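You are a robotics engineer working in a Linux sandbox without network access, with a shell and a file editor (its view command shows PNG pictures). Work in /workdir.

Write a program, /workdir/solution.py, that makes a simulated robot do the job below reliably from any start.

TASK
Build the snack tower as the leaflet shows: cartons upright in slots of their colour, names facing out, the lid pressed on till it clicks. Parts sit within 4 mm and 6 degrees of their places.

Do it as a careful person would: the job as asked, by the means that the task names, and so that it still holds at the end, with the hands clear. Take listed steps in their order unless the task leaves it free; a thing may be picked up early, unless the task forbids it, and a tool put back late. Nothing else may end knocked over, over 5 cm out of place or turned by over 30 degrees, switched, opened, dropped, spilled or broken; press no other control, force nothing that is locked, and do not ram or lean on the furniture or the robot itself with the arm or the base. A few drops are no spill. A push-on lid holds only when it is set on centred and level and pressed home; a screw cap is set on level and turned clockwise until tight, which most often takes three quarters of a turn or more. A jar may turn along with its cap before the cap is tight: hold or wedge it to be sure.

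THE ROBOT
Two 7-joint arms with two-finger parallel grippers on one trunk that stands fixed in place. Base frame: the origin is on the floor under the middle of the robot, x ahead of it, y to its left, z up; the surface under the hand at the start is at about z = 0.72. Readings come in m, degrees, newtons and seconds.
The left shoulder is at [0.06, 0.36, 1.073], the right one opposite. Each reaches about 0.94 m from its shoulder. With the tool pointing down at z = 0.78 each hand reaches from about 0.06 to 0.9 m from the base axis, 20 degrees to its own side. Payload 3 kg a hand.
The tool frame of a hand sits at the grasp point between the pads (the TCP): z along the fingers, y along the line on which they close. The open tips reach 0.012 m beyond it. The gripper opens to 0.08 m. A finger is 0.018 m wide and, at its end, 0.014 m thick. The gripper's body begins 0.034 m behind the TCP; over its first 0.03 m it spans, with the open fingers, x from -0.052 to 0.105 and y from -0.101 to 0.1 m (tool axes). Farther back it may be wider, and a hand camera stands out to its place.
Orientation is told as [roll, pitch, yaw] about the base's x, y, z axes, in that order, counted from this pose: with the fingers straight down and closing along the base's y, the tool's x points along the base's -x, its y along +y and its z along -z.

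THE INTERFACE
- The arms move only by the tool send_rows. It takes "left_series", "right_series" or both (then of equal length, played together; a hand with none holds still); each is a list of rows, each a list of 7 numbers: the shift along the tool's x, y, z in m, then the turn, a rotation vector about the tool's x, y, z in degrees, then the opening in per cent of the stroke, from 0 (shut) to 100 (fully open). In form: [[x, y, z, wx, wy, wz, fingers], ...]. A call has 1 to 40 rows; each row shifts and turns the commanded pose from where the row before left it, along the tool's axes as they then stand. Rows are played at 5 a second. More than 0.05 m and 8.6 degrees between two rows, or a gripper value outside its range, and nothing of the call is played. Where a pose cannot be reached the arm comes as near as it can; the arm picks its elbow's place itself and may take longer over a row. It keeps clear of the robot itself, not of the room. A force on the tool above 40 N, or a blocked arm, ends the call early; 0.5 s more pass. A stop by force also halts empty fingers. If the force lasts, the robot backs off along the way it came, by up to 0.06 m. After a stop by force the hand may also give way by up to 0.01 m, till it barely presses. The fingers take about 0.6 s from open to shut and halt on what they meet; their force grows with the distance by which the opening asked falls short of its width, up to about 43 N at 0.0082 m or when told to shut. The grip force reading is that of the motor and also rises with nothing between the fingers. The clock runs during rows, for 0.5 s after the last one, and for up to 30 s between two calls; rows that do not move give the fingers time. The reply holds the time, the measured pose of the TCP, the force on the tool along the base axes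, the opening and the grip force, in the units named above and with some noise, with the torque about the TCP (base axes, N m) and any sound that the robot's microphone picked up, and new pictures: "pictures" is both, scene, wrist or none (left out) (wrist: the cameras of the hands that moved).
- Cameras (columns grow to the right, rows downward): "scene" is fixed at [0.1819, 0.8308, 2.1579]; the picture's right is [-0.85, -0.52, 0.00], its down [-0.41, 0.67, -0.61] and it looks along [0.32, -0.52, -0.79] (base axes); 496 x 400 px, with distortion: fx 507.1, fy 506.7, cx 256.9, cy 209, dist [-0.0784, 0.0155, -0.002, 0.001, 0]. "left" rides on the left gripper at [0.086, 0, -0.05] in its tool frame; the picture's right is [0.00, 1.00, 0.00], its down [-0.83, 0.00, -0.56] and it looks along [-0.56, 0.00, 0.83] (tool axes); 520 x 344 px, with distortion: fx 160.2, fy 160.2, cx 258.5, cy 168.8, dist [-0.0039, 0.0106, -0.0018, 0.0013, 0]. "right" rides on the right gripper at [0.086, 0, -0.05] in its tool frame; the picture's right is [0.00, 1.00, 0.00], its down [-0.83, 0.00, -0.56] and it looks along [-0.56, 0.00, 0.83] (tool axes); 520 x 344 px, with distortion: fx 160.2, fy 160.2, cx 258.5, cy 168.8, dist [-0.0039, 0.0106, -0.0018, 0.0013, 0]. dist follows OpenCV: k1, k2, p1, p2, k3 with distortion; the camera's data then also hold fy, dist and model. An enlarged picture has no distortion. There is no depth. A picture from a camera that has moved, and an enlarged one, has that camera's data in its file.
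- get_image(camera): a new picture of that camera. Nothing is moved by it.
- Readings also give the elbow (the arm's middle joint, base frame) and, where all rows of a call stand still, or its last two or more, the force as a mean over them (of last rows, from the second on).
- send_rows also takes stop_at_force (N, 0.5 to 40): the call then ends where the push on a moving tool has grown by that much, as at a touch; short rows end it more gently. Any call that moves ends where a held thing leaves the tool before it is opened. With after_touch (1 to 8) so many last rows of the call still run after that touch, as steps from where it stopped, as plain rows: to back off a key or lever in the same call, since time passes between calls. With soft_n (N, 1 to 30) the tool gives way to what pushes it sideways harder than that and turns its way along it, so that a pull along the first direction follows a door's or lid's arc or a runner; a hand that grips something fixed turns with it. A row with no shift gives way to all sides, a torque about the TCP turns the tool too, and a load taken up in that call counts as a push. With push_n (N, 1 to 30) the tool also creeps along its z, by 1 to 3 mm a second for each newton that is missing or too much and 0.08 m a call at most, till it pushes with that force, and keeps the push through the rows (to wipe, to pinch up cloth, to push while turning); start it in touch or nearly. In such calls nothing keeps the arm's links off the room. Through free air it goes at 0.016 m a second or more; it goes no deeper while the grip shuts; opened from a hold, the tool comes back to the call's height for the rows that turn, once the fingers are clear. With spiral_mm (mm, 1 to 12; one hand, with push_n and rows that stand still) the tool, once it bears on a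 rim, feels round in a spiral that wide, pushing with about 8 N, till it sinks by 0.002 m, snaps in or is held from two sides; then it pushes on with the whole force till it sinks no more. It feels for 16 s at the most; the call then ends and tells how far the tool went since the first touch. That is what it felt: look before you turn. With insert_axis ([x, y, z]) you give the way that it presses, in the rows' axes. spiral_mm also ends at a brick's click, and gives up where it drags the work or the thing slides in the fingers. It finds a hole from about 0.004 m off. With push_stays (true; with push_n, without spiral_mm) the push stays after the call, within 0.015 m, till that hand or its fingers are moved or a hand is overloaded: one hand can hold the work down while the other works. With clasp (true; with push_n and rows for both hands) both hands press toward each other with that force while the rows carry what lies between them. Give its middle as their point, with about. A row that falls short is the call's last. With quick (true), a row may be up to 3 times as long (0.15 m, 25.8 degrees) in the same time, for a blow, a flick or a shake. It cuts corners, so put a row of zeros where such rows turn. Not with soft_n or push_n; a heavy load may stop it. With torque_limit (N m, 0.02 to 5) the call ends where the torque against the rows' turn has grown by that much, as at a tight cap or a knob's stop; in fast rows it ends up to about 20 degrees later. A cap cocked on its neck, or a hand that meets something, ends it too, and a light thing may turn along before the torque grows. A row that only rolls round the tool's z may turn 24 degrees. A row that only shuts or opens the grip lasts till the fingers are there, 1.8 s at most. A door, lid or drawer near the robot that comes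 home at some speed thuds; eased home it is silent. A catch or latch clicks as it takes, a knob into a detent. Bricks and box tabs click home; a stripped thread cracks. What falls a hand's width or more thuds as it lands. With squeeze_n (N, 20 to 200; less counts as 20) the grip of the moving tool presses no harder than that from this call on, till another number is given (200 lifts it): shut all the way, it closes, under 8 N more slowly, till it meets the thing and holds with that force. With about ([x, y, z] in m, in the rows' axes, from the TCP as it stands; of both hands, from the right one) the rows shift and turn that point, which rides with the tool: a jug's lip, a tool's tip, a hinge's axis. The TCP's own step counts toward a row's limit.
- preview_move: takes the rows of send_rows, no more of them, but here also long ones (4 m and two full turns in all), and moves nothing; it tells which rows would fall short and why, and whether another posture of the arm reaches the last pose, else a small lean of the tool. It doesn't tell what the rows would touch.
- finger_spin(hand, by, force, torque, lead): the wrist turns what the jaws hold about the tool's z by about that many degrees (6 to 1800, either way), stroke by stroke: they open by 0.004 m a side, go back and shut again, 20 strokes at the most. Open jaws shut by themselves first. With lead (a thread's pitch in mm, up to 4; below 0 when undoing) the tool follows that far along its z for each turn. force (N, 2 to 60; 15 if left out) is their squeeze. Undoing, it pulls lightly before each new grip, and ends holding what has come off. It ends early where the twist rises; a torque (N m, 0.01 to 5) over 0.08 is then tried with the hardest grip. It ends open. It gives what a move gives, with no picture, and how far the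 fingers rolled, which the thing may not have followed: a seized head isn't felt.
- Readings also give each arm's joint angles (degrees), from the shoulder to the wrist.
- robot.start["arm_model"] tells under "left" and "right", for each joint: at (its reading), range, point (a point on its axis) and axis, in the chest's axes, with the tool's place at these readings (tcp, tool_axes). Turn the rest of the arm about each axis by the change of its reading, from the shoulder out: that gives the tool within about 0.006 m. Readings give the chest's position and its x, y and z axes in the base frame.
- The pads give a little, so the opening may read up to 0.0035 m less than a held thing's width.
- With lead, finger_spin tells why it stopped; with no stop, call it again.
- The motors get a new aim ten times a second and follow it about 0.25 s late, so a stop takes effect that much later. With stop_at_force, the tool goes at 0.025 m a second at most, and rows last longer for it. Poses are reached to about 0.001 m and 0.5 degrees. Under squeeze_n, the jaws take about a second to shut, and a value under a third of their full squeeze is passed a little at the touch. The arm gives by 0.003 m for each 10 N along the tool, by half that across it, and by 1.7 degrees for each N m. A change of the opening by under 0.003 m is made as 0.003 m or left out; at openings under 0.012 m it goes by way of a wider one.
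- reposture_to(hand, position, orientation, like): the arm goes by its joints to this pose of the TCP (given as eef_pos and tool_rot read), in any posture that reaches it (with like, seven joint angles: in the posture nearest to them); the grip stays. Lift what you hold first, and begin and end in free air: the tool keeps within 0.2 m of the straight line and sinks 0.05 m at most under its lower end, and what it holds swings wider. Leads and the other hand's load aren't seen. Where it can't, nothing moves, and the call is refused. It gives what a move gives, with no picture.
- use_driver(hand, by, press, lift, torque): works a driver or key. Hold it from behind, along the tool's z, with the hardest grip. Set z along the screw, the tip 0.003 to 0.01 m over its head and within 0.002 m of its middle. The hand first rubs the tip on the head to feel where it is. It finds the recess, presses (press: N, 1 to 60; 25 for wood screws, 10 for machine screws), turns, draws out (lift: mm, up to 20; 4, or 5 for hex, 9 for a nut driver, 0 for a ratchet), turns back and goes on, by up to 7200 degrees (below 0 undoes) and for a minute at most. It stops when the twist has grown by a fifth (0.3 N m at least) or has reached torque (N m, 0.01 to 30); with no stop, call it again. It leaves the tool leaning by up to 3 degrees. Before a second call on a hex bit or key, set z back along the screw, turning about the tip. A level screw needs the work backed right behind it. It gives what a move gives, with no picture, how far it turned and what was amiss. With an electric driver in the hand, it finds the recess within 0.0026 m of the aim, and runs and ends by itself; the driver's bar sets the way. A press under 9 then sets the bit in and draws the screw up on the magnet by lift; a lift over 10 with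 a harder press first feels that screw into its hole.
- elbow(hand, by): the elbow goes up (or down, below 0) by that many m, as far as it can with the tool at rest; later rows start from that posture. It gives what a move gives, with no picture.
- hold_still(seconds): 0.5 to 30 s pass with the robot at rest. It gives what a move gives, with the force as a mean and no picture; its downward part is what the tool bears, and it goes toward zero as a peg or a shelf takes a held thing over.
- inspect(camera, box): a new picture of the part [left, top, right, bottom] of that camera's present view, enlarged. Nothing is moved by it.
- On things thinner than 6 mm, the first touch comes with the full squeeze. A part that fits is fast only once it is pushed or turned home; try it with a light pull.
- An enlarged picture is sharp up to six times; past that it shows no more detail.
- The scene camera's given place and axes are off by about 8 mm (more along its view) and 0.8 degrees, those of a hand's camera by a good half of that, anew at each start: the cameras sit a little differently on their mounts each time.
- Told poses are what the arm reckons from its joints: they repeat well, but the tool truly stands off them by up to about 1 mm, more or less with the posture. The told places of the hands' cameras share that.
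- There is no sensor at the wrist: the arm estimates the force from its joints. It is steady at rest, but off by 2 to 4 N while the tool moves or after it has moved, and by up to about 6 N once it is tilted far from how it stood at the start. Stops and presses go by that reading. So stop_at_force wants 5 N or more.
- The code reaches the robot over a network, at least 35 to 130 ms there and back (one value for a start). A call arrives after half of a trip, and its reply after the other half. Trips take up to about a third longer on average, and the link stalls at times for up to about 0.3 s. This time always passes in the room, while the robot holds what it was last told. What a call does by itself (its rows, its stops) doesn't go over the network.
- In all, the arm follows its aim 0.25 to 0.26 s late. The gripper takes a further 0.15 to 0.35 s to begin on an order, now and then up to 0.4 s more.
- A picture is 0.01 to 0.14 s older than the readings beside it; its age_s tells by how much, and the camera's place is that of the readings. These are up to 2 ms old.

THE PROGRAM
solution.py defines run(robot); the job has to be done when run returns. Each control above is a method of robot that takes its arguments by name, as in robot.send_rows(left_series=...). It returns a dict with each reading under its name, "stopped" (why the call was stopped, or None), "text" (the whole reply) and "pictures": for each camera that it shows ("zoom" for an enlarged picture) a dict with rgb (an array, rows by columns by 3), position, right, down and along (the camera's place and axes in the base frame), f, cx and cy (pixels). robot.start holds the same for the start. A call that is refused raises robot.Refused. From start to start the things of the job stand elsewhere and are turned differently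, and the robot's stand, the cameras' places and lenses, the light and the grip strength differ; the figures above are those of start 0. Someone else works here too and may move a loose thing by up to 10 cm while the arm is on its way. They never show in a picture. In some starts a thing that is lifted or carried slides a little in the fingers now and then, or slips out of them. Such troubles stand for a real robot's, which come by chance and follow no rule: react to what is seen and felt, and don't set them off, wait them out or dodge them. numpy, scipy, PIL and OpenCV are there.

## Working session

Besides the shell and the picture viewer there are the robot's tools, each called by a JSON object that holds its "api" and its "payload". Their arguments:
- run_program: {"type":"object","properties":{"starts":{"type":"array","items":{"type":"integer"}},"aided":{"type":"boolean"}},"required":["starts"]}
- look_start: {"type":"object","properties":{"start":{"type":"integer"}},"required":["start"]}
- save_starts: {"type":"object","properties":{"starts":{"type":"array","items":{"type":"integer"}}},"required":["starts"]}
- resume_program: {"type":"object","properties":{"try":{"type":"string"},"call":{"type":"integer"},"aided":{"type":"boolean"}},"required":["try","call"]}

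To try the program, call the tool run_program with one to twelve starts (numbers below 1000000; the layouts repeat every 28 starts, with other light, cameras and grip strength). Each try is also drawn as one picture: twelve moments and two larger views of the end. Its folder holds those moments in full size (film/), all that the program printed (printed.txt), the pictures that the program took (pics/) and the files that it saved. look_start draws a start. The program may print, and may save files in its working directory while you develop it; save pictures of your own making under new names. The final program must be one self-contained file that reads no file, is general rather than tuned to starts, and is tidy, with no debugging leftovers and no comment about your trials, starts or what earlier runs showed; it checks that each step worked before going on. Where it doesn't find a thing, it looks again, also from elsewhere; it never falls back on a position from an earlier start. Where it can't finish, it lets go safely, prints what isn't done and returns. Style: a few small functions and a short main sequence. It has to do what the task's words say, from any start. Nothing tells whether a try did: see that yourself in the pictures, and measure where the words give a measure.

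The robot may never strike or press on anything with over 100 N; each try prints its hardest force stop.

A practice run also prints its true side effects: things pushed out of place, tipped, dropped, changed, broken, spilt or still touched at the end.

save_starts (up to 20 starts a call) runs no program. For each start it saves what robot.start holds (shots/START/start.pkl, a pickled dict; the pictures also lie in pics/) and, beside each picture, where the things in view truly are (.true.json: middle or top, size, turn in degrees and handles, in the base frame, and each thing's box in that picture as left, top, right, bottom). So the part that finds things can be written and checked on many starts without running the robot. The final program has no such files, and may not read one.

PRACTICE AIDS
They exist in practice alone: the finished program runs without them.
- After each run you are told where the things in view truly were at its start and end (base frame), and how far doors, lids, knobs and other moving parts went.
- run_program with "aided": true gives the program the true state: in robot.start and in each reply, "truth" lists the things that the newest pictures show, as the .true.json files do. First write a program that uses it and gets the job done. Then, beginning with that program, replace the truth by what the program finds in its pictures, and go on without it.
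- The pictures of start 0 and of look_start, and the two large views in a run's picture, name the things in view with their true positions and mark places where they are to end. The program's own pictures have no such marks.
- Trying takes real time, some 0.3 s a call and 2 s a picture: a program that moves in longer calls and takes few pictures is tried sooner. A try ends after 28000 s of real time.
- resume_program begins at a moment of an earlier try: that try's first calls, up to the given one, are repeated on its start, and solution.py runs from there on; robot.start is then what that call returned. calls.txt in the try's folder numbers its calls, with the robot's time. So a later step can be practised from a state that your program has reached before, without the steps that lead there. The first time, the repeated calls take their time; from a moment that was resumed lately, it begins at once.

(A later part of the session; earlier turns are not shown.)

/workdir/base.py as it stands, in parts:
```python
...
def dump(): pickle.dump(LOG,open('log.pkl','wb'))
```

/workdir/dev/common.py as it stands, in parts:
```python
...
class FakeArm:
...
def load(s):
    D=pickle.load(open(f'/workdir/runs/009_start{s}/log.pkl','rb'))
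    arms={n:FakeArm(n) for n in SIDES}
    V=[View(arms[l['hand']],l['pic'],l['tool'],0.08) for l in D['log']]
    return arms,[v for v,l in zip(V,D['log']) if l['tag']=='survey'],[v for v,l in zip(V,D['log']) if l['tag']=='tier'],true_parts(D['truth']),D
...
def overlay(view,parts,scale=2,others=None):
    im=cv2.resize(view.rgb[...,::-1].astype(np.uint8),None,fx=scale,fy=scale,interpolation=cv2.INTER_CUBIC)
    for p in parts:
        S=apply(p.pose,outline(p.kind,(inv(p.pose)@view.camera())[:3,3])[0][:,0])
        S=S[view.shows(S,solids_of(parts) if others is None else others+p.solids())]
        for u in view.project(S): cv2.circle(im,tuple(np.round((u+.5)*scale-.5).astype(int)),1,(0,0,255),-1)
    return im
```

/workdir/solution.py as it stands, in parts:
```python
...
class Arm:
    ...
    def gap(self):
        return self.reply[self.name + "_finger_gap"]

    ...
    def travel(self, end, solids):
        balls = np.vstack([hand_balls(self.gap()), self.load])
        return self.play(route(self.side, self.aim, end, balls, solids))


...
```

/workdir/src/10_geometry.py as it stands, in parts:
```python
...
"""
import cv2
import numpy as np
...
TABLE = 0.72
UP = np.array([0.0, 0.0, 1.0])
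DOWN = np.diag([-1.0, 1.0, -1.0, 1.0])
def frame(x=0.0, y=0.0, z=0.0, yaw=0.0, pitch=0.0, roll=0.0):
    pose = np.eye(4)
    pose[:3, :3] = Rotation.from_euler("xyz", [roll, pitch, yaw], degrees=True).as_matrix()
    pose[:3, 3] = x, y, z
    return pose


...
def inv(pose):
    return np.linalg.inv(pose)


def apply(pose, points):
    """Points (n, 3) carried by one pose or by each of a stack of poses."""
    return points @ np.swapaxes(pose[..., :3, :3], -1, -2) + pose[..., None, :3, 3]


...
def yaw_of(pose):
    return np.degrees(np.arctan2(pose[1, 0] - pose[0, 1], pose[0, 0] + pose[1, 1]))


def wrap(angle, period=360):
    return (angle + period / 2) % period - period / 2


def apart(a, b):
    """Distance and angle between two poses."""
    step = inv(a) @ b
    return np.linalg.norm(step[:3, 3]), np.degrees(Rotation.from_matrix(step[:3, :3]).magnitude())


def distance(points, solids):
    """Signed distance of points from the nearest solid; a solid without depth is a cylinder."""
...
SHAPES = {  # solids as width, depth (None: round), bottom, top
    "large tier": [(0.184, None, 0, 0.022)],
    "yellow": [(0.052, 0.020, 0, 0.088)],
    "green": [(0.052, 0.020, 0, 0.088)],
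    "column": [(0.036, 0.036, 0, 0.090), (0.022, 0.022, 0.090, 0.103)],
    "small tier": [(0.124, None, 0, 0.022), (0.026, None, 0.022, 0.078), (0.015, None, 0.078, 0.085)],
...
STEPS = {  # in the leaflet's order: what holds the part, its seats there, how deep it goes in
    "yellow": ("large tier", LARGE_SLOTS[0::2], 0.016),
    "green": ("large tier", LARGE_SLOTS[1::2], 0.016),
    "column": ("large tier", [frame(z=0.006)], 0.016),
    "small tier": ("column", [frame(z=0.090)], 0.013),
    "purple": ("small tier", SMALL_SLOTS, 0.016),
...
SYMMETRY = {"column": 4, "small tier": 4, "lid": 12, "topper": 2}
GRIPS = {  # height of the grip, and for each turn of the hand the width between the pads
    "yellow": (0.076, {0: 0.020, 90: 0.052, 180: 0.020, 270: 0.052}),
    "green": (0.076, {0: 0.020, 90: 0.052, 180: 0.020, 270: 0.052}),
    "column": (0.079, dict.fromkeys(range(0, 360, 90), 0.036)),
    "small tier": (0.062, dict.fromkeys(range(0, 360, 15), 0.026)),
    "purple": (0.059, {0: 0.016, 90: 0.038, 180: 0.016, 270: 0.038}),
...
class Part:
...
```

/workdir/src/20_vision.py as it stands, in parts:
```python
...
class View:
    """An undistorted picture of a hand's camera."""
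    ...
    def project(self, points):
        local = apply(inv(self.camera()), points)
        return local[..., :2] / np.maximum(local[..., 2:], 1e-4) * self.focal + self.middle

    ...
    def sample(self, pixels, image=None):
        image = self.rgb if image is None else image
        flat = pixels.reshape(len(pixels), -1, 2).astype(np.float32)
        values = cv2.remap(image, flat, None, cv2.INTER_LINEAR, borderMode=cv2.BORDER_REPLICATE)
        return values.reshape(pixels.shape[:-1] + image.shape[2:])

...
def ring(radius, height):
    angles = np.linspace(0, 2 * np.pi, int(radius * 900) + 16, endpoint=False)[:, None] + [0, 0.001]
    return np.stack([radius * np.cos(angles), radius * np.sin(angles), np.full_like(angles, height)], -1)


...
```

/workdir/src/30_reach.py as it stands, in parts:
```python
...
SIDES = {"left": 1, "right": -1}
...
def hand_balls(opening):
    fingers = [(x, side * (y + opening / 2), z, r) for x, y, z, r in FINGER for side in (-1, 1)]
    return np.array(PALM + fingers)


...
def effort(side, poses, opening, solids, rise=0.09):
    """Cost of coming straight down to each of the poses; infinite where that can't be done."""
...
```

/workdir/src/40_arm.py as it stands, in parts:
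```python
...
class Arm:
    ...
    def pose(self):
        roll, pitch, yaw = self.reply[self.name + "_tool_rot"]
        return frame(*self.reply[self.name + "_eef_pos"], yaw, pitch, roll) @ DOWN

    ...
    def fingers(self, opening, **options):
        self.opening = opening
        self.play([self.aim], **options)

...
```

```bash
cd /workdir && python3 - <<'E'
s=open('src/10_geometry.py').read()
s=s.replace('''GRIPS = {  # height of the grip, and for each turn of the hand the width between the pads
''','''GRIPS = {  # height of the grip, and for each turn of the hand the width between the pads
    "large tier": (0.023, dict.fromkeys(range(0, 360, 90), 0.0)),  # shut fingers, spread in its socket
''')
open('src/10_geometry.py','w').write(s)
E
cat > src/50_plan.py <<'E'
# ---------------------------------------------------------------- planning

PICK_PLAY, RELEASE_PLAY = 0.013, 0.007  # how much wider than the part the fingers open
DETOUR = 5.0  # the cost of setting a part down on the way
Move = namedtuple("Move", "cost part arm hold width end seat")


def grips(kind):
    """Ways to hold a standing part, for each width: tool poses in its frame and their cost."""
    height, widths = GRIPS[kind]
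    tilts = np.arange(-40, 41, 10)
    for width in sorted(set(widths.values())):
        turns = [turn for turn in widths if widths[turn] == width]
        holds = np.array([frame(z=height, yaw=turn, pitch=tilt) @ DOWN for turn in turns for tilt in tilts])
        yield width, holds, np.tile((tilts / 22) ** 2, len(turns))


def efforts(kind, poses, play, solids):
    """For each pose of a part, the cost of each way to have it in the fingers there."""
    return np.hstack([effort(side, np.array(poses)[:, None] @ holds, width + play, solids) + cost / 2
                      for side in SIDES.values() for width, holds, cost in grips(kind)])


def best_move(part, ends, solids, seat=None, extra=0):
    """The cheapest way to bring the part to one of the end poses."""
    costs = (efforts(part.kind, ends, RELEASE_PLAY, solids) + efforts(part.kind, [part.pose], PICK_PLAY, solids)
             + np.reshape(extra, (-1, 1)))
    ways = [(arm, hold, width) for arm in SIDES for width, holds, _ in grips(part.kind) for hold in holds]
    end, way = np.unravel_index(costs.argmin(), costs.shape)
    return Move(costs.min(), part, *ways[way], ends[end], seat)


def alike(kind, pose):
    """The poses in which a part fills a seat equally well."""
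    count = SYMMETRY.get(kind, 1)
    return [pose @ frame(yaw=360 * i / count) for i in range(count)]


def tower(base):
    """The parts of the finished tower on a large tier at this pose, in the order of building."""
    parts = [Part("large tier", base)]
    for kind, (holder, seats, _) in STEPS.items():
        under = next(part for part in parts if part.kind == holder)
        parts += [Part(kind, under.pose @ seat) for seat in seats]
    return parts


def solids_of(parts, *but):
    return [solid for part in parts if part not in but for solid in part.solids()]


class Scene:
    """What stands where, and the moves that lead from there to the tower."""

    def __init__(self, parts):
        self.parts = parts
        places = np.float32([part.pose[:2, 3] for part in parts if part.kind in GRIPS])
        self.ground = cv2.convexHull(places)  # surely table

    def solids(self, *but):
        return solids_of(self.parts, *but) + [(frame(), (4, 4, 0, TABLE))]

    def one(self, kind):
        return next(part for part in self.parts if part.kind == kind)

    def loose(self, *kinds):
        return [part for part in self.parts if part.kind in (kinds or STEPS) and part.seat is None]

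    def built(self):
        return [part for part in self.parts if part.seat is not None or part.kind == "large tier"]

    def open_seats(self, kind):
        holder, seats, _ = STEPS[kind]
        taken = [part.seat for part in self.parts if part.kind == kind]
        return {i: self.one(holder).pose @ seat for i, seat in enumerate(seats) if i not in taken}

    def stage(self, kind, base=None):
        """The solids as they will stand when the last part of this kind goes in, and the seats of the kind."""
        order = ["large tier", *STEPS]
        parts = tower(self.one("large tier").pose if base is None else base)
        earlier = [part for part in parts if order.index(part.kind) < order.index(kind)]
        gone = [part for part in self.parts if part.kind in order[:order.index(kind) + 1]]
        return self.solids(*gone) + solids_of(earlier), [part for part in parts if part.kind == kind]

    def onward(self, kind, poses, base=None):
        """For each pose of a loose part, the cost of going from there into each seat when its time comes."""
        solids, seats = self.stage(kind, base)
        take = efforts(kind, poses, PICK_PLAY, solids)
        give = [efforts(kind, alike(kind, seat.pose), RELEASE_PLAY, solids + solids_of(seats, seat)).min(0)
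                for seat in seats]
        return (take[:, None] + give).min(-1)

    def free_spots(self, part, keep_clear):
        """A few places on the table with room for the part and the fingers."""
        cells = AREA[::5, ::5].reshape(-1, 3)
        cells = cells[[cv2.pointPolygonTest(self.ground, tuple(cell[:2]), True) > -0.01 for cell in cells]]
        room = distance(cells + 0.015 * UP, solids_of(self.parts, part) + keep_clear) - SHAPES[part.kind][0][0] / 2
        worth = np.minimum(room, 0.05) - 0.03 * np.linalg.norm(cells - part.pose[:3, 3], axis=1)
        spots = []
        for i in np.argsort(-worth):
            if room[i] > 0.012 and len(spots) < 10 and all(np.linalg.norm(cells[i] - s) > 0.04 for s in spots):
                spots.append(cells[i])
        return [frame(*spot, yaw) for spot in spots for yaw in range(0, 360, 30)]

    def aside(self, part, base=None, seat=None, keep_clear=()):
        """The move to a free place from which the part can later be put in."""
        base = self.one("large tier").pose if base is None else base
        ends = self.free_spots(part, [(base, (0.24, None, 0, 1)), *keep_clear])
        if not ends or part.kind == "topper":
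            return Move(np.inf, part, *[None] * 5)
        later = self.onward(part.kind, ends, base)
        later = np.minimum(later, DETOUR * 2).mean(1) if seat is None else later[:, seat]
        return best_move(part, ends, self.solids(part), extra=later)

    def unblock(self, part, ends):
        """The move that sets aside a neighbour which keeps the part from the ends."""
        near = [other for other in self.loose() if other is not part and any(
            apart(other.pose, pose)[0] < 0.2 for pose in (part.pose, ends[0]))]
        guilty = [other for other in near if best_move(part, ends, self.solids(part, other)).cost < np.inf]
        around = [(part.pose, (0.2, None, 0, 1))]
        moves = [self.aside(other, keep_clear=around) for other in guilty]
        return min(moves, key=lambda move: move.cost, default=Move(np.inf, part, *[None] * 5))

    def next_move(self, kind):
        """The move to make now for this step: into a seat if it can be, else one that prepares it."""
        parts, seats = self.loose(kind), self.open_seats(kind)
        direct = {(part, i): best_move(part, alike(kind, seat), self.solids(part), i)
                  for part in parts for i, seat in seats.items()}
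        pairs = min((list(zip(order, seats)) for order in permutations(parts)),
                    key=lambda pairs: sum(min(direct[pair].cost, DETOUR + 2) for pair in pairs))
        pairs.sort(key=lambda pair: direct[pair].cost)
        if direct[pairs[0]].cost < DETOUR + 2:
            return direct[pairs[0]]
        moves = [self.aside(part, seat=i) for part, i in pairs]
        moves += [move._replace(cost=move.cost - DETOUR) for move in direct.values()]
        if min(move.cost for move in moves) == np.inf:
            moves = [self.unblock(part, alike(kind, seats[i])) for part, i in pairs]
        return min(moves, key=lambda move: move.cost)

    def rescue(self, kind):
        """A move for a later part that the grown tower would shut in, if there is one."""
        for part in self.loose(*list(STEPS)[list(STEPS).index(kind) + 1:] or [None]):
            if efforts(part.kind, [part.pose], PICK_PLAY, self.stage(part.kind)[0]).min() > 3:
                move = self.aside(part)
                if move.cost < DETOUR + 2 and self.onward(part.kind, [move.end]).min() < 3:
                    return move
        return None

    def buildable(self, base):
        """The cost of the hardest seat of a tower on a large tier at this pose."""
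        topper = [part.pose for part in self.loose("topper")]
        fixed = self.solids(*[part for part in self.parts if part.kind in GRIPS])
        parts, worst = tower(base), 0
        for i, part in list(enumerate(parts))[1:]:
            solids = fixed + solids_of(other for j, other in enumerate(parts) if j < i or other.kind == part.kind and j > i)
            cost = 2 * efforts(part.kind, alike(part.kind, part.pose)[:4], RELEASE_PLAY, solids).min(0)
            if part.kind == "topper" and topper:
                cost = cost / 2 + efforts("topper", topper, PICK_PLAY, fixed)[0]
            worst = max(worst, cost.min())
            if worst == np.inf:
                break
        return worst

    def tier_move(self):
        """The slide of the large tier that brings all seats in reach, and the parts in its way."""
        tier = self.one("large tier")
        best, in_way = Move(self.buildable(tier.pose), tier, *[None] * 5), []
        options = []
        for x, y, turn in product(np.arange(-0.09, 0.001, 0.015), np.arange(-0.045, 0.046, 0.015), range(-60, 61, 15)):
            path = [Part("large tier", frame(t * x, t * y) @ tier.pose @ frame(yaw=t * turn)) for t in (0.35, 0.7, 1)]
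            rim = np.vstack([apply(step.pose, TIER_RIM) for step in path])
            hit = [part for part in self.parts if part is not tier and distance(rim, part.solids()).min() < 0.005]
            if all(part.kind in STEPS and part.kind != "topper" for part in hit):
                options.append((2.5 + np.hypot(x, y) / 0.05 + abs(turn) / 60 + 2 * len(hit), path, hit))
        for cost, path, hit in sorted(options, key=lambda option: option[0]):
            if cost > best.cost:
                break
            cost += self.buildable(path[-1].pose)
            if cost < best.cost:
                move = best_move(tier, [path[-1].pose], self.solids(tier, *hit))
                if cost + move.cost / 2 < best.cost:
                    best, in_way = move._replace(cost=cost + move.cost / 2), hit
        return best, in_way


TIER_RIM = np.vstack([ring(0.092, 0.01)[::2, 0], [(x, -0.111, 0.01) for x in np.linspace(-0.028, 0.028, 5)]])


E
sed -i 's/^import cv2$/from collections import namedtuple\nfrom itertools import permutations, product\n\nimport cv2/; /^from scipy.optimize/d' src/10_geometry.py
cat > dev/plan_test.py <<'E'
exec(open('/workdir/dev/common.py').read())
W=pickle.load(open('dev/worlds.pkl','rb'))
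def say(m):
    t=np.degrees(np.arccos(-m.hold[2,2]))
    return '%s%s%s:%s%.0f/%.1f'%(m.part.kind[0],'>' if m.seat is not None else ' ASIDE ',m.seat if m.seat is not None else '',m.arm[0],t,m.cost)
def sim(parts):
    t=time.time();sc=Scene(parts);o=[];tier=sc.one('large tier')
    m,hit=sc.tier_move()
    o.append('x%.3f y%.3f yaw%.0f now %.1f'%(*tier.pose[:2,3],yaw_of(tier.pose),sc.buildable(tier.pose)))
    if m.arm:
        o.append('DRAG %s %.0f c%.1f then %.1f'%(((m.end-tier.pose)[:2,3]*1000).round(),wrap(yaw_of(m.end)-yaw_of(tier.pose)),m.cost,sc.buildable(m.end)))
        for p in hit:
            a=sc.aside(p,m.end,keep_clear=tier.solids())
            if a.cost==np.inf: o.append('FAIL hit');break
            p.pose=a.end;o.append(say(a))
        tier.pose=m.end
    o.append('(%.0fs)'%(time.time()-t))
    for k in STEPS:
        for n in range(10):
            if not sc.open_seats(k): break
            m=sc.rescue(k)
            if m: o.append('RESCUE')
            m=m or sc.next_move(k)
            if m.cost==np.inf: return o+['FAIL',k]
            m.part.pose,m.part.seat=m.end,m.seat;o.append(say(m))
        else: return o+['FAIL LOOP',k]
    return o+['(%.0fs)'%(time.time()-t)]
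if __name__=='__main__':
  for s in map(int,sys.argv[1:]):
    print(s,*sim([Part(k,p) for k,p in W[s]]),flush=True)
E
export OMP_NUM_THREADS=1 OPENBLAS_NUM_THREADS=1; python3 dev/plan_test.py 1 2 3 5 6 7 > /tmp/a.txt 2>&1 & python3 dev/plan_test.py 8 9 10 11 12 13 > /tmp/b.txt 2>&1; wait; cat /tmp/a.txt /tmp/b.txt
```

```text
Traceback (most recent call last):
  File "/workdir/dev/plan_test.py", line 30, in <module>
    print(s,*sim([Part(k,p) for k,p in W[s]]),flush=True)
             ~~~^^^^^^^^^^^^^^^^^^^^^^^^^^^^^
  File "/workdir/dev/plan_test.py", line 8, in sim
    m,hit=sc.tier_move()
          ~~~~~~~~~~~~^^
  File "/workdir/src/50_plan.py", line 167, in tier_move
    best, in_way = Move(self.buildable(tier.pose), tier, *[None] * 5), []
                        ~~~~~~~~~~~~~~^^^^^^^^^^^
  File "/workdir/src/50_plan.py", line 152, in buildable
    fixed = self.solids(*[part for part in self.parts if part.kind in GRIPS])
  File "/workdir/src/50_plan.py", line 61, in solids
    return solids_of(self.parts, *but) + [(frame(), (4, 4, 0, TABLE))]
           ~~~~~~~~~^^^^^^^^^^^^^^^^^^
TypeError: solids_of() takes from 1 to 2 positional arguments but 16 were given
Traceback (most recent call last):
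  File "/workdir/dev/plan_test.py", line 30, in <module>
    print(s,*sim([Part(k,p) for k,p in W[s]]),flush=True)
             ~~~^^^^^^^^^^^^^^^^^^^^^^^^^^^^^
  File "/workdir/dev/plan_test.py", line 8, in sim
    m,hit=sc.tier_move()
          ~~~~~~~~~~~~^^
  File "/workdir/src/50_plan.py", line 167, in tier_move
    best, in_way = Move(self.buildable(tier.pose), tier, *[None] * 5), []
                        ~~~~~~~~~~~~~~^^^^^^^^^^^
  File "/workdir/src/50_plan.py", line 152, in buildable
    fixed = self.solids(*[part for part in self.parts if part.kind in GRIPS])
  File "/workdir/src/50_plan.py", line 61, in solids
    return solids_of(self.parts, *but) + [(frame(), (4, 4, 0, TABLE))]
           ~~~~~~~~~^^^^^^^^^^^^^^^^^^
TypeError: solids_of() takes from 1 to 2 positional arguments but 16 were given
```

```bash
cd /workdir && sed -i '/^def solids_of/d' dev/common.py && export OMP_NUM_THREADS=1 OPENBLAS_NUM_THREADS=1; python3 dev/plan_test.py 1 2 3 5 6 7 > /tmp/a.txt 2>&1 & python3 dev/plan_test.py 8 9 10 11 12 13 > /tmp/b.txt 2>&1; wait; cat /tmp/a.txt /tmp/b.txt
```

```text
1 x0.805 y-0.020 yaw-90 now inf DRAG [-75.  15.] -45 c6.4 then 0.6 (27s) y>1:l0/0.1 y>0:l10/0.2 y>2:l10/0.3 g>0:l0/0.0 g>2:l0/0.0 g>1:r0/1.0 c>0:l30/3.0 s>0:r0/0.0 p>1:r0/0.2 p>3:r0/0.2 FAIL purple
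2 x0.755 y0.080 yaw-90 now 1.5 (1s) y>2:l0/0.2 y>0:r10/0.2 y>1:l10/0.2 g>0:r0/0.0 g>2:l10/0.3 g>1:l20/1.2 c>0:l0/0.0 s>0:r10/0.4 p>1:l10/0.2 p>3:l10/0.7 p>0:r0/1.6 FAIL purple
3 x0.755 y-0.094 yaw-3 now 0.6 (1s) y>0:r0/0.0 y>2:l10/0.2 y>1:r10/1.0 g>0:r0/0.0 g>1:r0/0.1 g ASIDE :l30/3.1 g>2:r0/0.0 c>0:r10/0.2 s>0:r0/0.0 p>0:r0/0.0 p>2:r0/0.0 p>1:r0/0.3 p ASIDE :r10/2.5 p>3:r0/0.3 l>0:r10/0.6 t>0:r0/0.5 (3s)
5 x0.705 y-0.020 yaw-90 now 0.7 (1s) y>0:l0/0.0 y>2:r0/0.0 y>1:r10/0.2 g>2:l0/0.0 g>0:r10/0.2 g>1:r0/0.4 c>0:l10/0.2 s>0:r10/0.2 p>1:r0/0.0 p>3:r20/1.4 p ASIDE :l10/0.5 p>0:r0/0.3 FAIL purple
6 x0.767 y-0.003 yaw90 now 3.4 (5s) y>1:l0/0.0 y>2:r0/0.0 y>0:r20/1.6 g>1:r0/0.0 g>2:r10/0.4 g>0:l10/1.2 c>0:l10/0.2 s>0:r20/1.5 p>2:r0/0.0 p>1:r0/0.5 FAIL purple
7 x0.705 y-0.070 yaw-90 now 0.8 (1s) y>2:l0/0.0 y>0:r10/0.2 y>1:r10/0.2 g>0:l0/0.0 g>1:r0/0.0 g>2:r0/0.0 c>0:r10/0.2 s>0:r10/0.2 p>0:r10/0.8 p>3:r10/1.1 p>2:l10/1.9 p>1:l30/3.6 l>0:l0/0.0 t>0:r0/0.8 (2s)
8 x0.807 y-0.102 yaw-92 now inf DRAG [-45. -30.] 0 c4.5 then 0.6 (21s) y>2:r0/0.2 y>1:r10/0.4 y>0:l10/0.5 g>0:r10/0.3 g>1:r10/0.4 g>2:l20/1.7 c>0:r10/0.2 s>0:r0/0.0 p>0:r0/0.0 p>2:r10/0.4 p ASIDE :r0/0.5 p>1:r0/0.3 FAIL purple
9 x0.805 y0.030 yaw-90 now inf DRAG [-30.  15.] -60 c7.3 then 1.6 (31s) y>0:l0/0.1 y>1:r0/0.2 y>2:l20/0.8 g>2:l0/0.3 g>1:r10/0.6 c ASIDE :l0/0.0 g>0:l10/1.4 c>0:l0/0.0 s>0:r10/0.4 p>2:l0/0.5 p>0:l10/1.5 p>3:l0/2.7 FAIL purple
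10 x0.753 y-0.070 yaw-9 now 1.0 (0s) y>2:l0/0.0 y>0:r0/0.2 y>1:r10/0.6 g>2:l0/0.0 g>1:l10/0.2 g>0:r10/0.7 c>0:r10/0.2 s>0:r0/0.0 p>1:l0/0.0 p>3:l20/1.2 p>0:l10/1.2 p ASIDE :r10/1.0 p>2:r0/0.3 l>0:r10/0.3 t>0:r0/0.5 (2s)
11 x0.755 y0.030 yaw-90 now 5.9 DRAG [-15.  15.] 0 c4.1 then 1.0 (10s) y>0:r0/0.0 y>2:l0/0.0 y>1:l10/0.2 g>0:r0/0.0 g>2:l0/0.1 g>1:l10/2.0 c>0:l0/0.0 s>0:r10/0.2 p>3:l0/0.1 p>0:r10/0.6 p>1:r10/2.9 p ASIDE :l10/0.9 p>2:l0/0.7 l>0:l0/0.0 t>0:l20/0.8 (12s)
12 x0.741 y0.010 yaw-84 now 2.1 (0s) y>0:l0/0.0 y>1:r0/0.0 y>2:l10/0.2 g>0:r10/0.2 g>2:l10/0.2 g>1:l30/2.8 c>0:l0/0.0 s>0:r0/0.0 p>1:r0/0.0 p>3:l0/0.0 p>0:l0/0.6 p>2:r10/0.9 l>0:l0/0.0 t>0:r20/2.1 (2s)
13 x0.746 y-0.011 yaw-89 now 5.8 DRAG [-30. -15.] 0 c3.9 then 0.6 (12s) y>0:l0/0.0 y>1:r0/0.0 y>2:l0/0.1 g>1:r10/0.2 g>0:l10/0.4 g>2:l10/1.0 c>0:l0/0.0 s>0:r0/0.0 p>1:r10/0.3 p>3:r10/0.4 p>2:r0/0.8 p ASIDE :l10/0.5 p>0:r0/0.3 l>0:l0/0.0 t>0:r10/0.5 (14s)
```

```bash
cd /workdir && cat >> dev/common.py <<'E'
COL={'yellow':(0,200,255),'green':(0,140,0),'purple':(200,60,160),'column':(0,120,180),'topper':(150,100,255),'rack':(0,0,255)}
def draw(parts,scale=620,label=''):
    im=np.full((int(.62*scale),int(.92*scale),3),255,np.uint8)
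    for p in parts:
        for pose,(w,d,b,t) in p.solids():
            X=np.array([(i*w/2,j*d/2,z) for i in(1,-1) for j in(1,-1) for z in(b,t)]) if d else ring(w/2,t)[:,0]
            X=apply(pose,X);U=cv2.convexHull(np.int32(np.c_[(.37-X[:,1])*scale,(1.05-X[:,0])*scale]))
            cv2.polylines(im,[U],True,COL.get(p.kind,(90,90,90)),2 if p.seat is None else 1)
    cv2.putText(im,label,(5,20),0,.6,(0,0,0),1);cv2.rectangle(im,(0,0),im.shape[1::-1],(0,0,0),2)
    return im
E
cat > dev/t_fail.py <<'E'
exec(open('/workdir/dev/common.py').read())
W=pickle.load(open('dev/worlds.pkl','rb'))
ims=[]
for s in [1,2,5,6,8,9]:
    sc=Scene([Part(k,p) for k,p in W[s]])
    o=[]
    for p in sc.loose('purple'):
        fixed=[q for q in sc.parts if q.kind in('rack','leaflet')];top=[sc.one('topper')]
        e=lambda S:efforts('purple',[p.pose],PICK_PLAY,S).min()
        o.append('(%.2f %.2f y%.0f) rack %.1f +topper %.1f stage %.1f now %.1f'%(*p.pose[:2,3],yaw_of(p.pose),e(solids_of(fixed)),e(solids_of(fixed+top)),e(sc.stage('purple')[0]),e(sc.solids(p))))
    print(s,*[x for x in o if 'inf' in x],sep='\n  ');ims.append(draw(sc.parts,560,str(s)))
cv2.imwrite('v/a.png',np.vstack([np.hstack(ims[:3]),np.hstack(ims[3:])]))
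E
python3 dev/t_fail.py
```

```text
1
  (0.67 -0.39 y166) rack inf +topper inf stage inf now inf
  (0.60 -0.35 y-71) rack 1.0 +topper inf stage inf now inf
2
  (0.61 -0.28 y-110) rack inf +topper inf stage inf now inf
5
  (0.52 -0.38 y23) rack 2.3 +topper inf stage inf now inf
6
  (0.71 -0.44 y39) rack 0.9 +topper inf stage inf now inf
  (0.62 -0.48 y1) rack inf +topper inf stage inf now inf
8
  (0.70 -0.50 y-18) rack inf +topper inf stage inf now inf
9
  (0.63 -0.32 y118) rack inf +topper inf stage inf now inf
```

View /workdir/v/a.png

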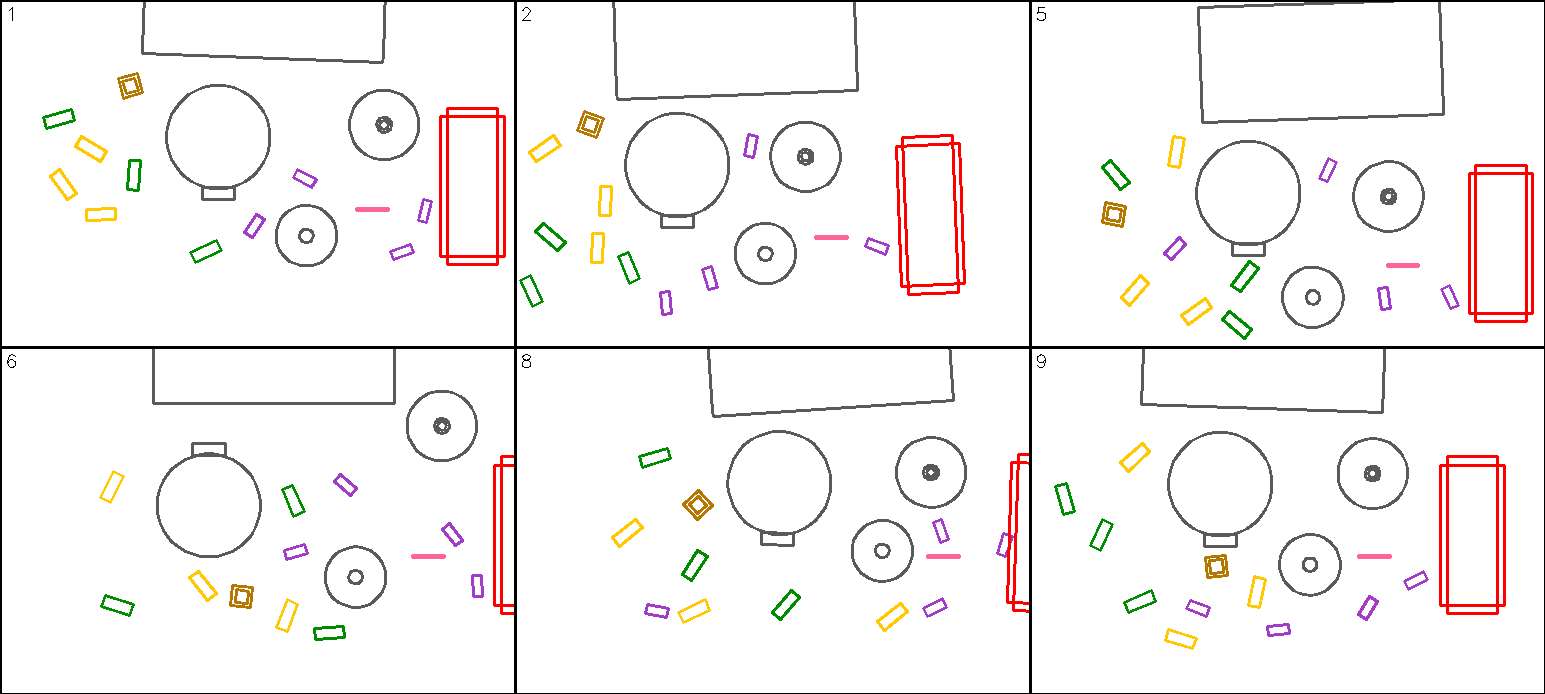

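```bash
cd /workdir && cat > dev/hand.py <<'E'
import pickle
def run(robot):
    LOG=[]
    arms={n:Arm(robot,n) for n in SIDES};L,R=arms['left'],arms['right']
    blind=[(frame(),(4,4,0,0.85))]
    def keep(a,tag,box=[0,0,520,344]):
        r=robot.inspect(camera=a.name,box=box)
        LOG.append(dict(tag=tag,hand=a.name,pic=r['pictures']['zoom'],tool=a.pose(),other=L.pose(),gap=L.gap()))
    T=robot.start['truth']
    t=[t for t in T if 'topper' in t['name']][0]['centre']
    R.travel(frame(t[0]-0.13,t[1]-0.1,1.02,0)@DOWN,[(frame(),(4,4,0,0.99))]);keep(R,'rack')
    R.travel(frame(t[0]-0.2,t[1]-0.1,0.93,0,-35)@DOWN,blind);keep(R,'rack')
    R.travel(frame(0.42,-0.3,1.1,0)@DOWN,blind)
    L.opening=0.04
    L.travel(frame(0.42,0.2,1.0,0)@DOWN,blind)
    R.travel(frame(0.42,-0.17,1.1,90,-56)@DOWN,blind);keep(R,'side',[110,60,410,260])
    L.travel(frame(0.42,0.2,1.0,90)@DOWN,blind);keep(R,'side',[110,60,410,260])
    L.travel(frame(0.42,0.2,1.0,-90)@DOWN,blind);keep(R,'side',[110,60,410,260])
    pickle.dump(LOG,open('log.pkl','wb'))
E
cat src/10* src/30* src/40* dev/hand.py > solution.py
```

```text
(no output)
```

{"api": "run_program", "payload": {"starts": [8], "aided": true}}

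```text
start 8: the program ran to its end; ended at 27 s after 12 calls; force stops 0; side effects: none; picture: runs/010_start8/film.png
truly, at the start (base frame, m): large round tier middle [0.798, -0.102, 0.731], turned -92.0 degrees; yellow wafer carton middle [0.568, -0.304, 0.764], turned 129.0 degrees; green cracker carton middle [0.589, -0.115, 0.764], turned -40.0 degrees; yellow wafer carton middle [0.578, 0.049, 0.764], turned 115.0 degrees; green cracker carton middle [0.66, 0.049, 0.764], turned -32.0 degrees; yellow wafer carton middle [0.718, 0.168, 0.764], turned -51.0 degrees; green cracker carton middle [0.853, 0.119, 0.764], turned 106.0 degrees; gold square column middle [0.768, 0.043, 0.771], turned -136.0 degrees; small round tier middle [0.826, -0.373, 0.762], turned -90.0 degrees; purple sweet carton middle [0.578, 0.117, 0.755], turned -101.0 degrees; purple sweet carton middle [0.584, -0.38, 0.755], turned 116.0 degrees; purple sweet carton middle [0.695, -0.505, 0.755], turned -18.0 degrees; purple sweet carton middle [0.721, -0.391, 0.755], turned -161.0 degrees; pink thank-you topper middle [0.676, -0.395, 0.78], turned -90.0 degrees; round lid with gold knob middle [0.686, -0.286, 0.738], turned -99.0 degrees; banknote on a skewer middle [0.652, -0.55, 0.849], turned -90.0 degrees
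truly, at the end (base frame, m): large round tier middle [0.798, -0.102, 0.731], turned -92.0 degrees; yellow wafer carton middle [0.568, -0.304, 0.764], turned 129.0 degrees; green cracker carton middle [0.589, -0.115, 0.764], turned -40.0 degrees; yellow wafer carton middle [0.578, 0.049, 0.764], turned 115.0 degrees; green cracker carton middle [0.66, 0.049, 0.764], turned -32.0 degrees; yellow wafer carton middle [0.718, 0.168, 0.764], turned -51.0 degrees; green cracker carton middle [0.853, 0.119, 0.764], turned 106.0 degrees; gold square column middle [0.768, 0.043, 0.771], turned -136.0 degrees; small round tier middle [0.826, -0.373, 0.762], turned -90.0 degrees; purple sweet carton middle [0.578, 0.117, 0.755], turned -101.0 degrees; purple sweet carton middle [0.584, -0.38, 0.755], turned 116.0 degrees; purple sweet carton middle [0.695, -0.505, 0.755], turned -18.0 degrees; purple sweet carton middle [0.721, -0.391, 0.755], turned -161.0 degrees; pink thank-you topper middle [0.676, -0.395, 0.78], turned -90.0 degrees; round lid with gold knob middle [0.686, -0.286, 0.738], turned -99.0 degrees
```

```bash
cd /workdir && cat > dev/t_hand.py <<'E'
exec(open('/workdir/dev/common.py').read())
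M=pickle.load(open('dev/mounts.pkl','rb'))
L=pickle.load(open('runs/010_start8/log.pkl','rb'))
a=FakeArm('right');a.mount=M[8]['right']
ims=[]
for l in L[2:]:
    v=View(a,l['pic'],l['tool'],.08)
    k=0 if abs(l['other'][0,0])>.9 else 1
    u=np.arange(-.13,.13,.0005);z=np.arange(-.26,.03,.0005)
    G=np.zeros((len(z),len(u),3));G[...,k]=u;G[...,2]=z[:,None]
    im=np.clip(v.sample(v.project(apply(l['other'],G)))*1.4,0,255).astype(np.uint8)[...,::-1].copy()
    for b in hand_balls(l['gap']): cv2.circle(im,(int((b[k]+.13)*2000),int((b[2]+.26)*2000)),int(b[3]*2000),(0,0,255),1)
    ims.append(im)
top=np.hstack([cv2.resize(l['pic']['rgb'][...,::-1],(780,520)) for l in L[:2]])
cv2.imwrite('v/a.png',np.vstack([top,np.hstack(ims)[:,:1560]]))
E
python3 dev/t_hand.py
```

```text
(no output)
```

View /workdir/v/a.png

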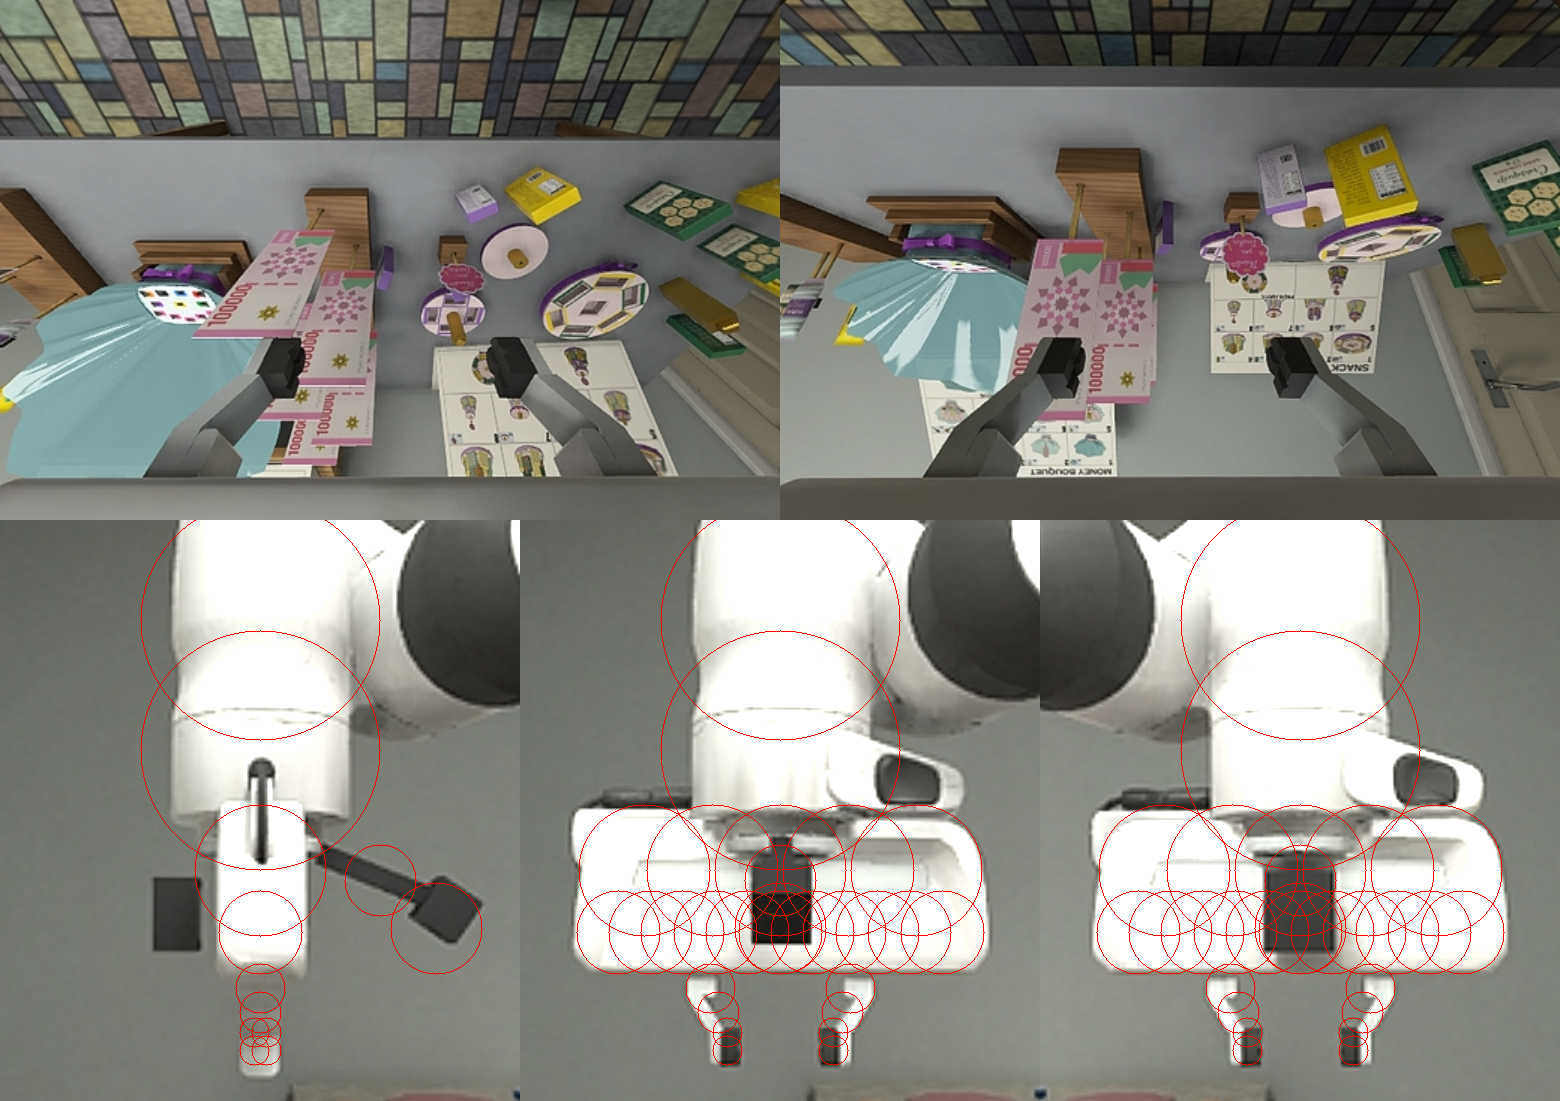

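```bash
cd /workdir && cat > dev/t_rack.py <<'E'
exec(open('/workdir/dev/common.py').read())
from scipy.optimize import minimize
M=pickle.load(open('dev/mounts.pkl','rb'));W=pickle.load(open('dev/worlds.pkl','rb'))
np.set_printoptions(precision=1,suppress=True,linewidth=200)
ims=[]
for s in [8,1]:
    arms,S,C,P,D=load(s)
    for n in arms: arms[n].mount=M[s][n]
    V=S[4:]
    if s==8: V=[View(arms['right'],l['pic'],l['tool'],.08) for l in pickle.load(open('runs/010_start8/log.pkl','rb'))[:2]]+V
    tp=[p for p in P if p.kind=='topper'][0].pose
    c=frame(tp[0,3]+.036,tp[1,3]-.1775,TABLE)
    def sh(x):
        SHAPES['rack']=[(x[0],x[1],0,x[2])];p=Part('rack',c);return fit(V,p,[],scope=.003),p
    best=max(((sh((a,b,h))[0],a,b,h) for a in(.28,.29,.3) for b in(.085,.09,.095) for h in(.025,.03,.035)))
    r=minimize(lambda x:-sh(x)[0],best[1:],method='Nelder-Mead',options=dict(maxfev=40,initial_simplex=np.array(best[1:])+np.r_[np.zeros((1,3)),np.eye(3)*.002]))
    q,p=sh(r.x);print(s,best,r.x*1000,q,(inv(c)@p.pose)[:2,3]*1000,yaw_of(p.pose))
    if s==8:
        notes=[Part('note',p.pose@frame(x,.0225*(-1)**(i+1))) for i,x in enumerate(np.arange(-2,3)*.06)];SHAPES['note']=[(.001,.065,.1,.252)]
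        ims=[overlay(v,[p]+notes,1.5) for v in (V[0],V[1],V[2],V[5])]
cv2.imwrite('v/a.png',np.vstack([np.hstack(ims[:2]),np.hstack(ims[2:])]))
E
OMP_NUM_THREADS=1 python3 dev/t_rack.py
```

```text
8 (np.float64(0.800818553888131), 0.28, 0.085, 0.035) [282.2  85.2  33.9] 0.8644986449864499 [4.8 0.6] 0.1420315519601866
1 (np.float64(0.855), 0.28, 0.085, 0.035) [279.3  86.4  33.1] 0.8946840521564694 [ 4.2 -1.2] 0.07782135678824037
```

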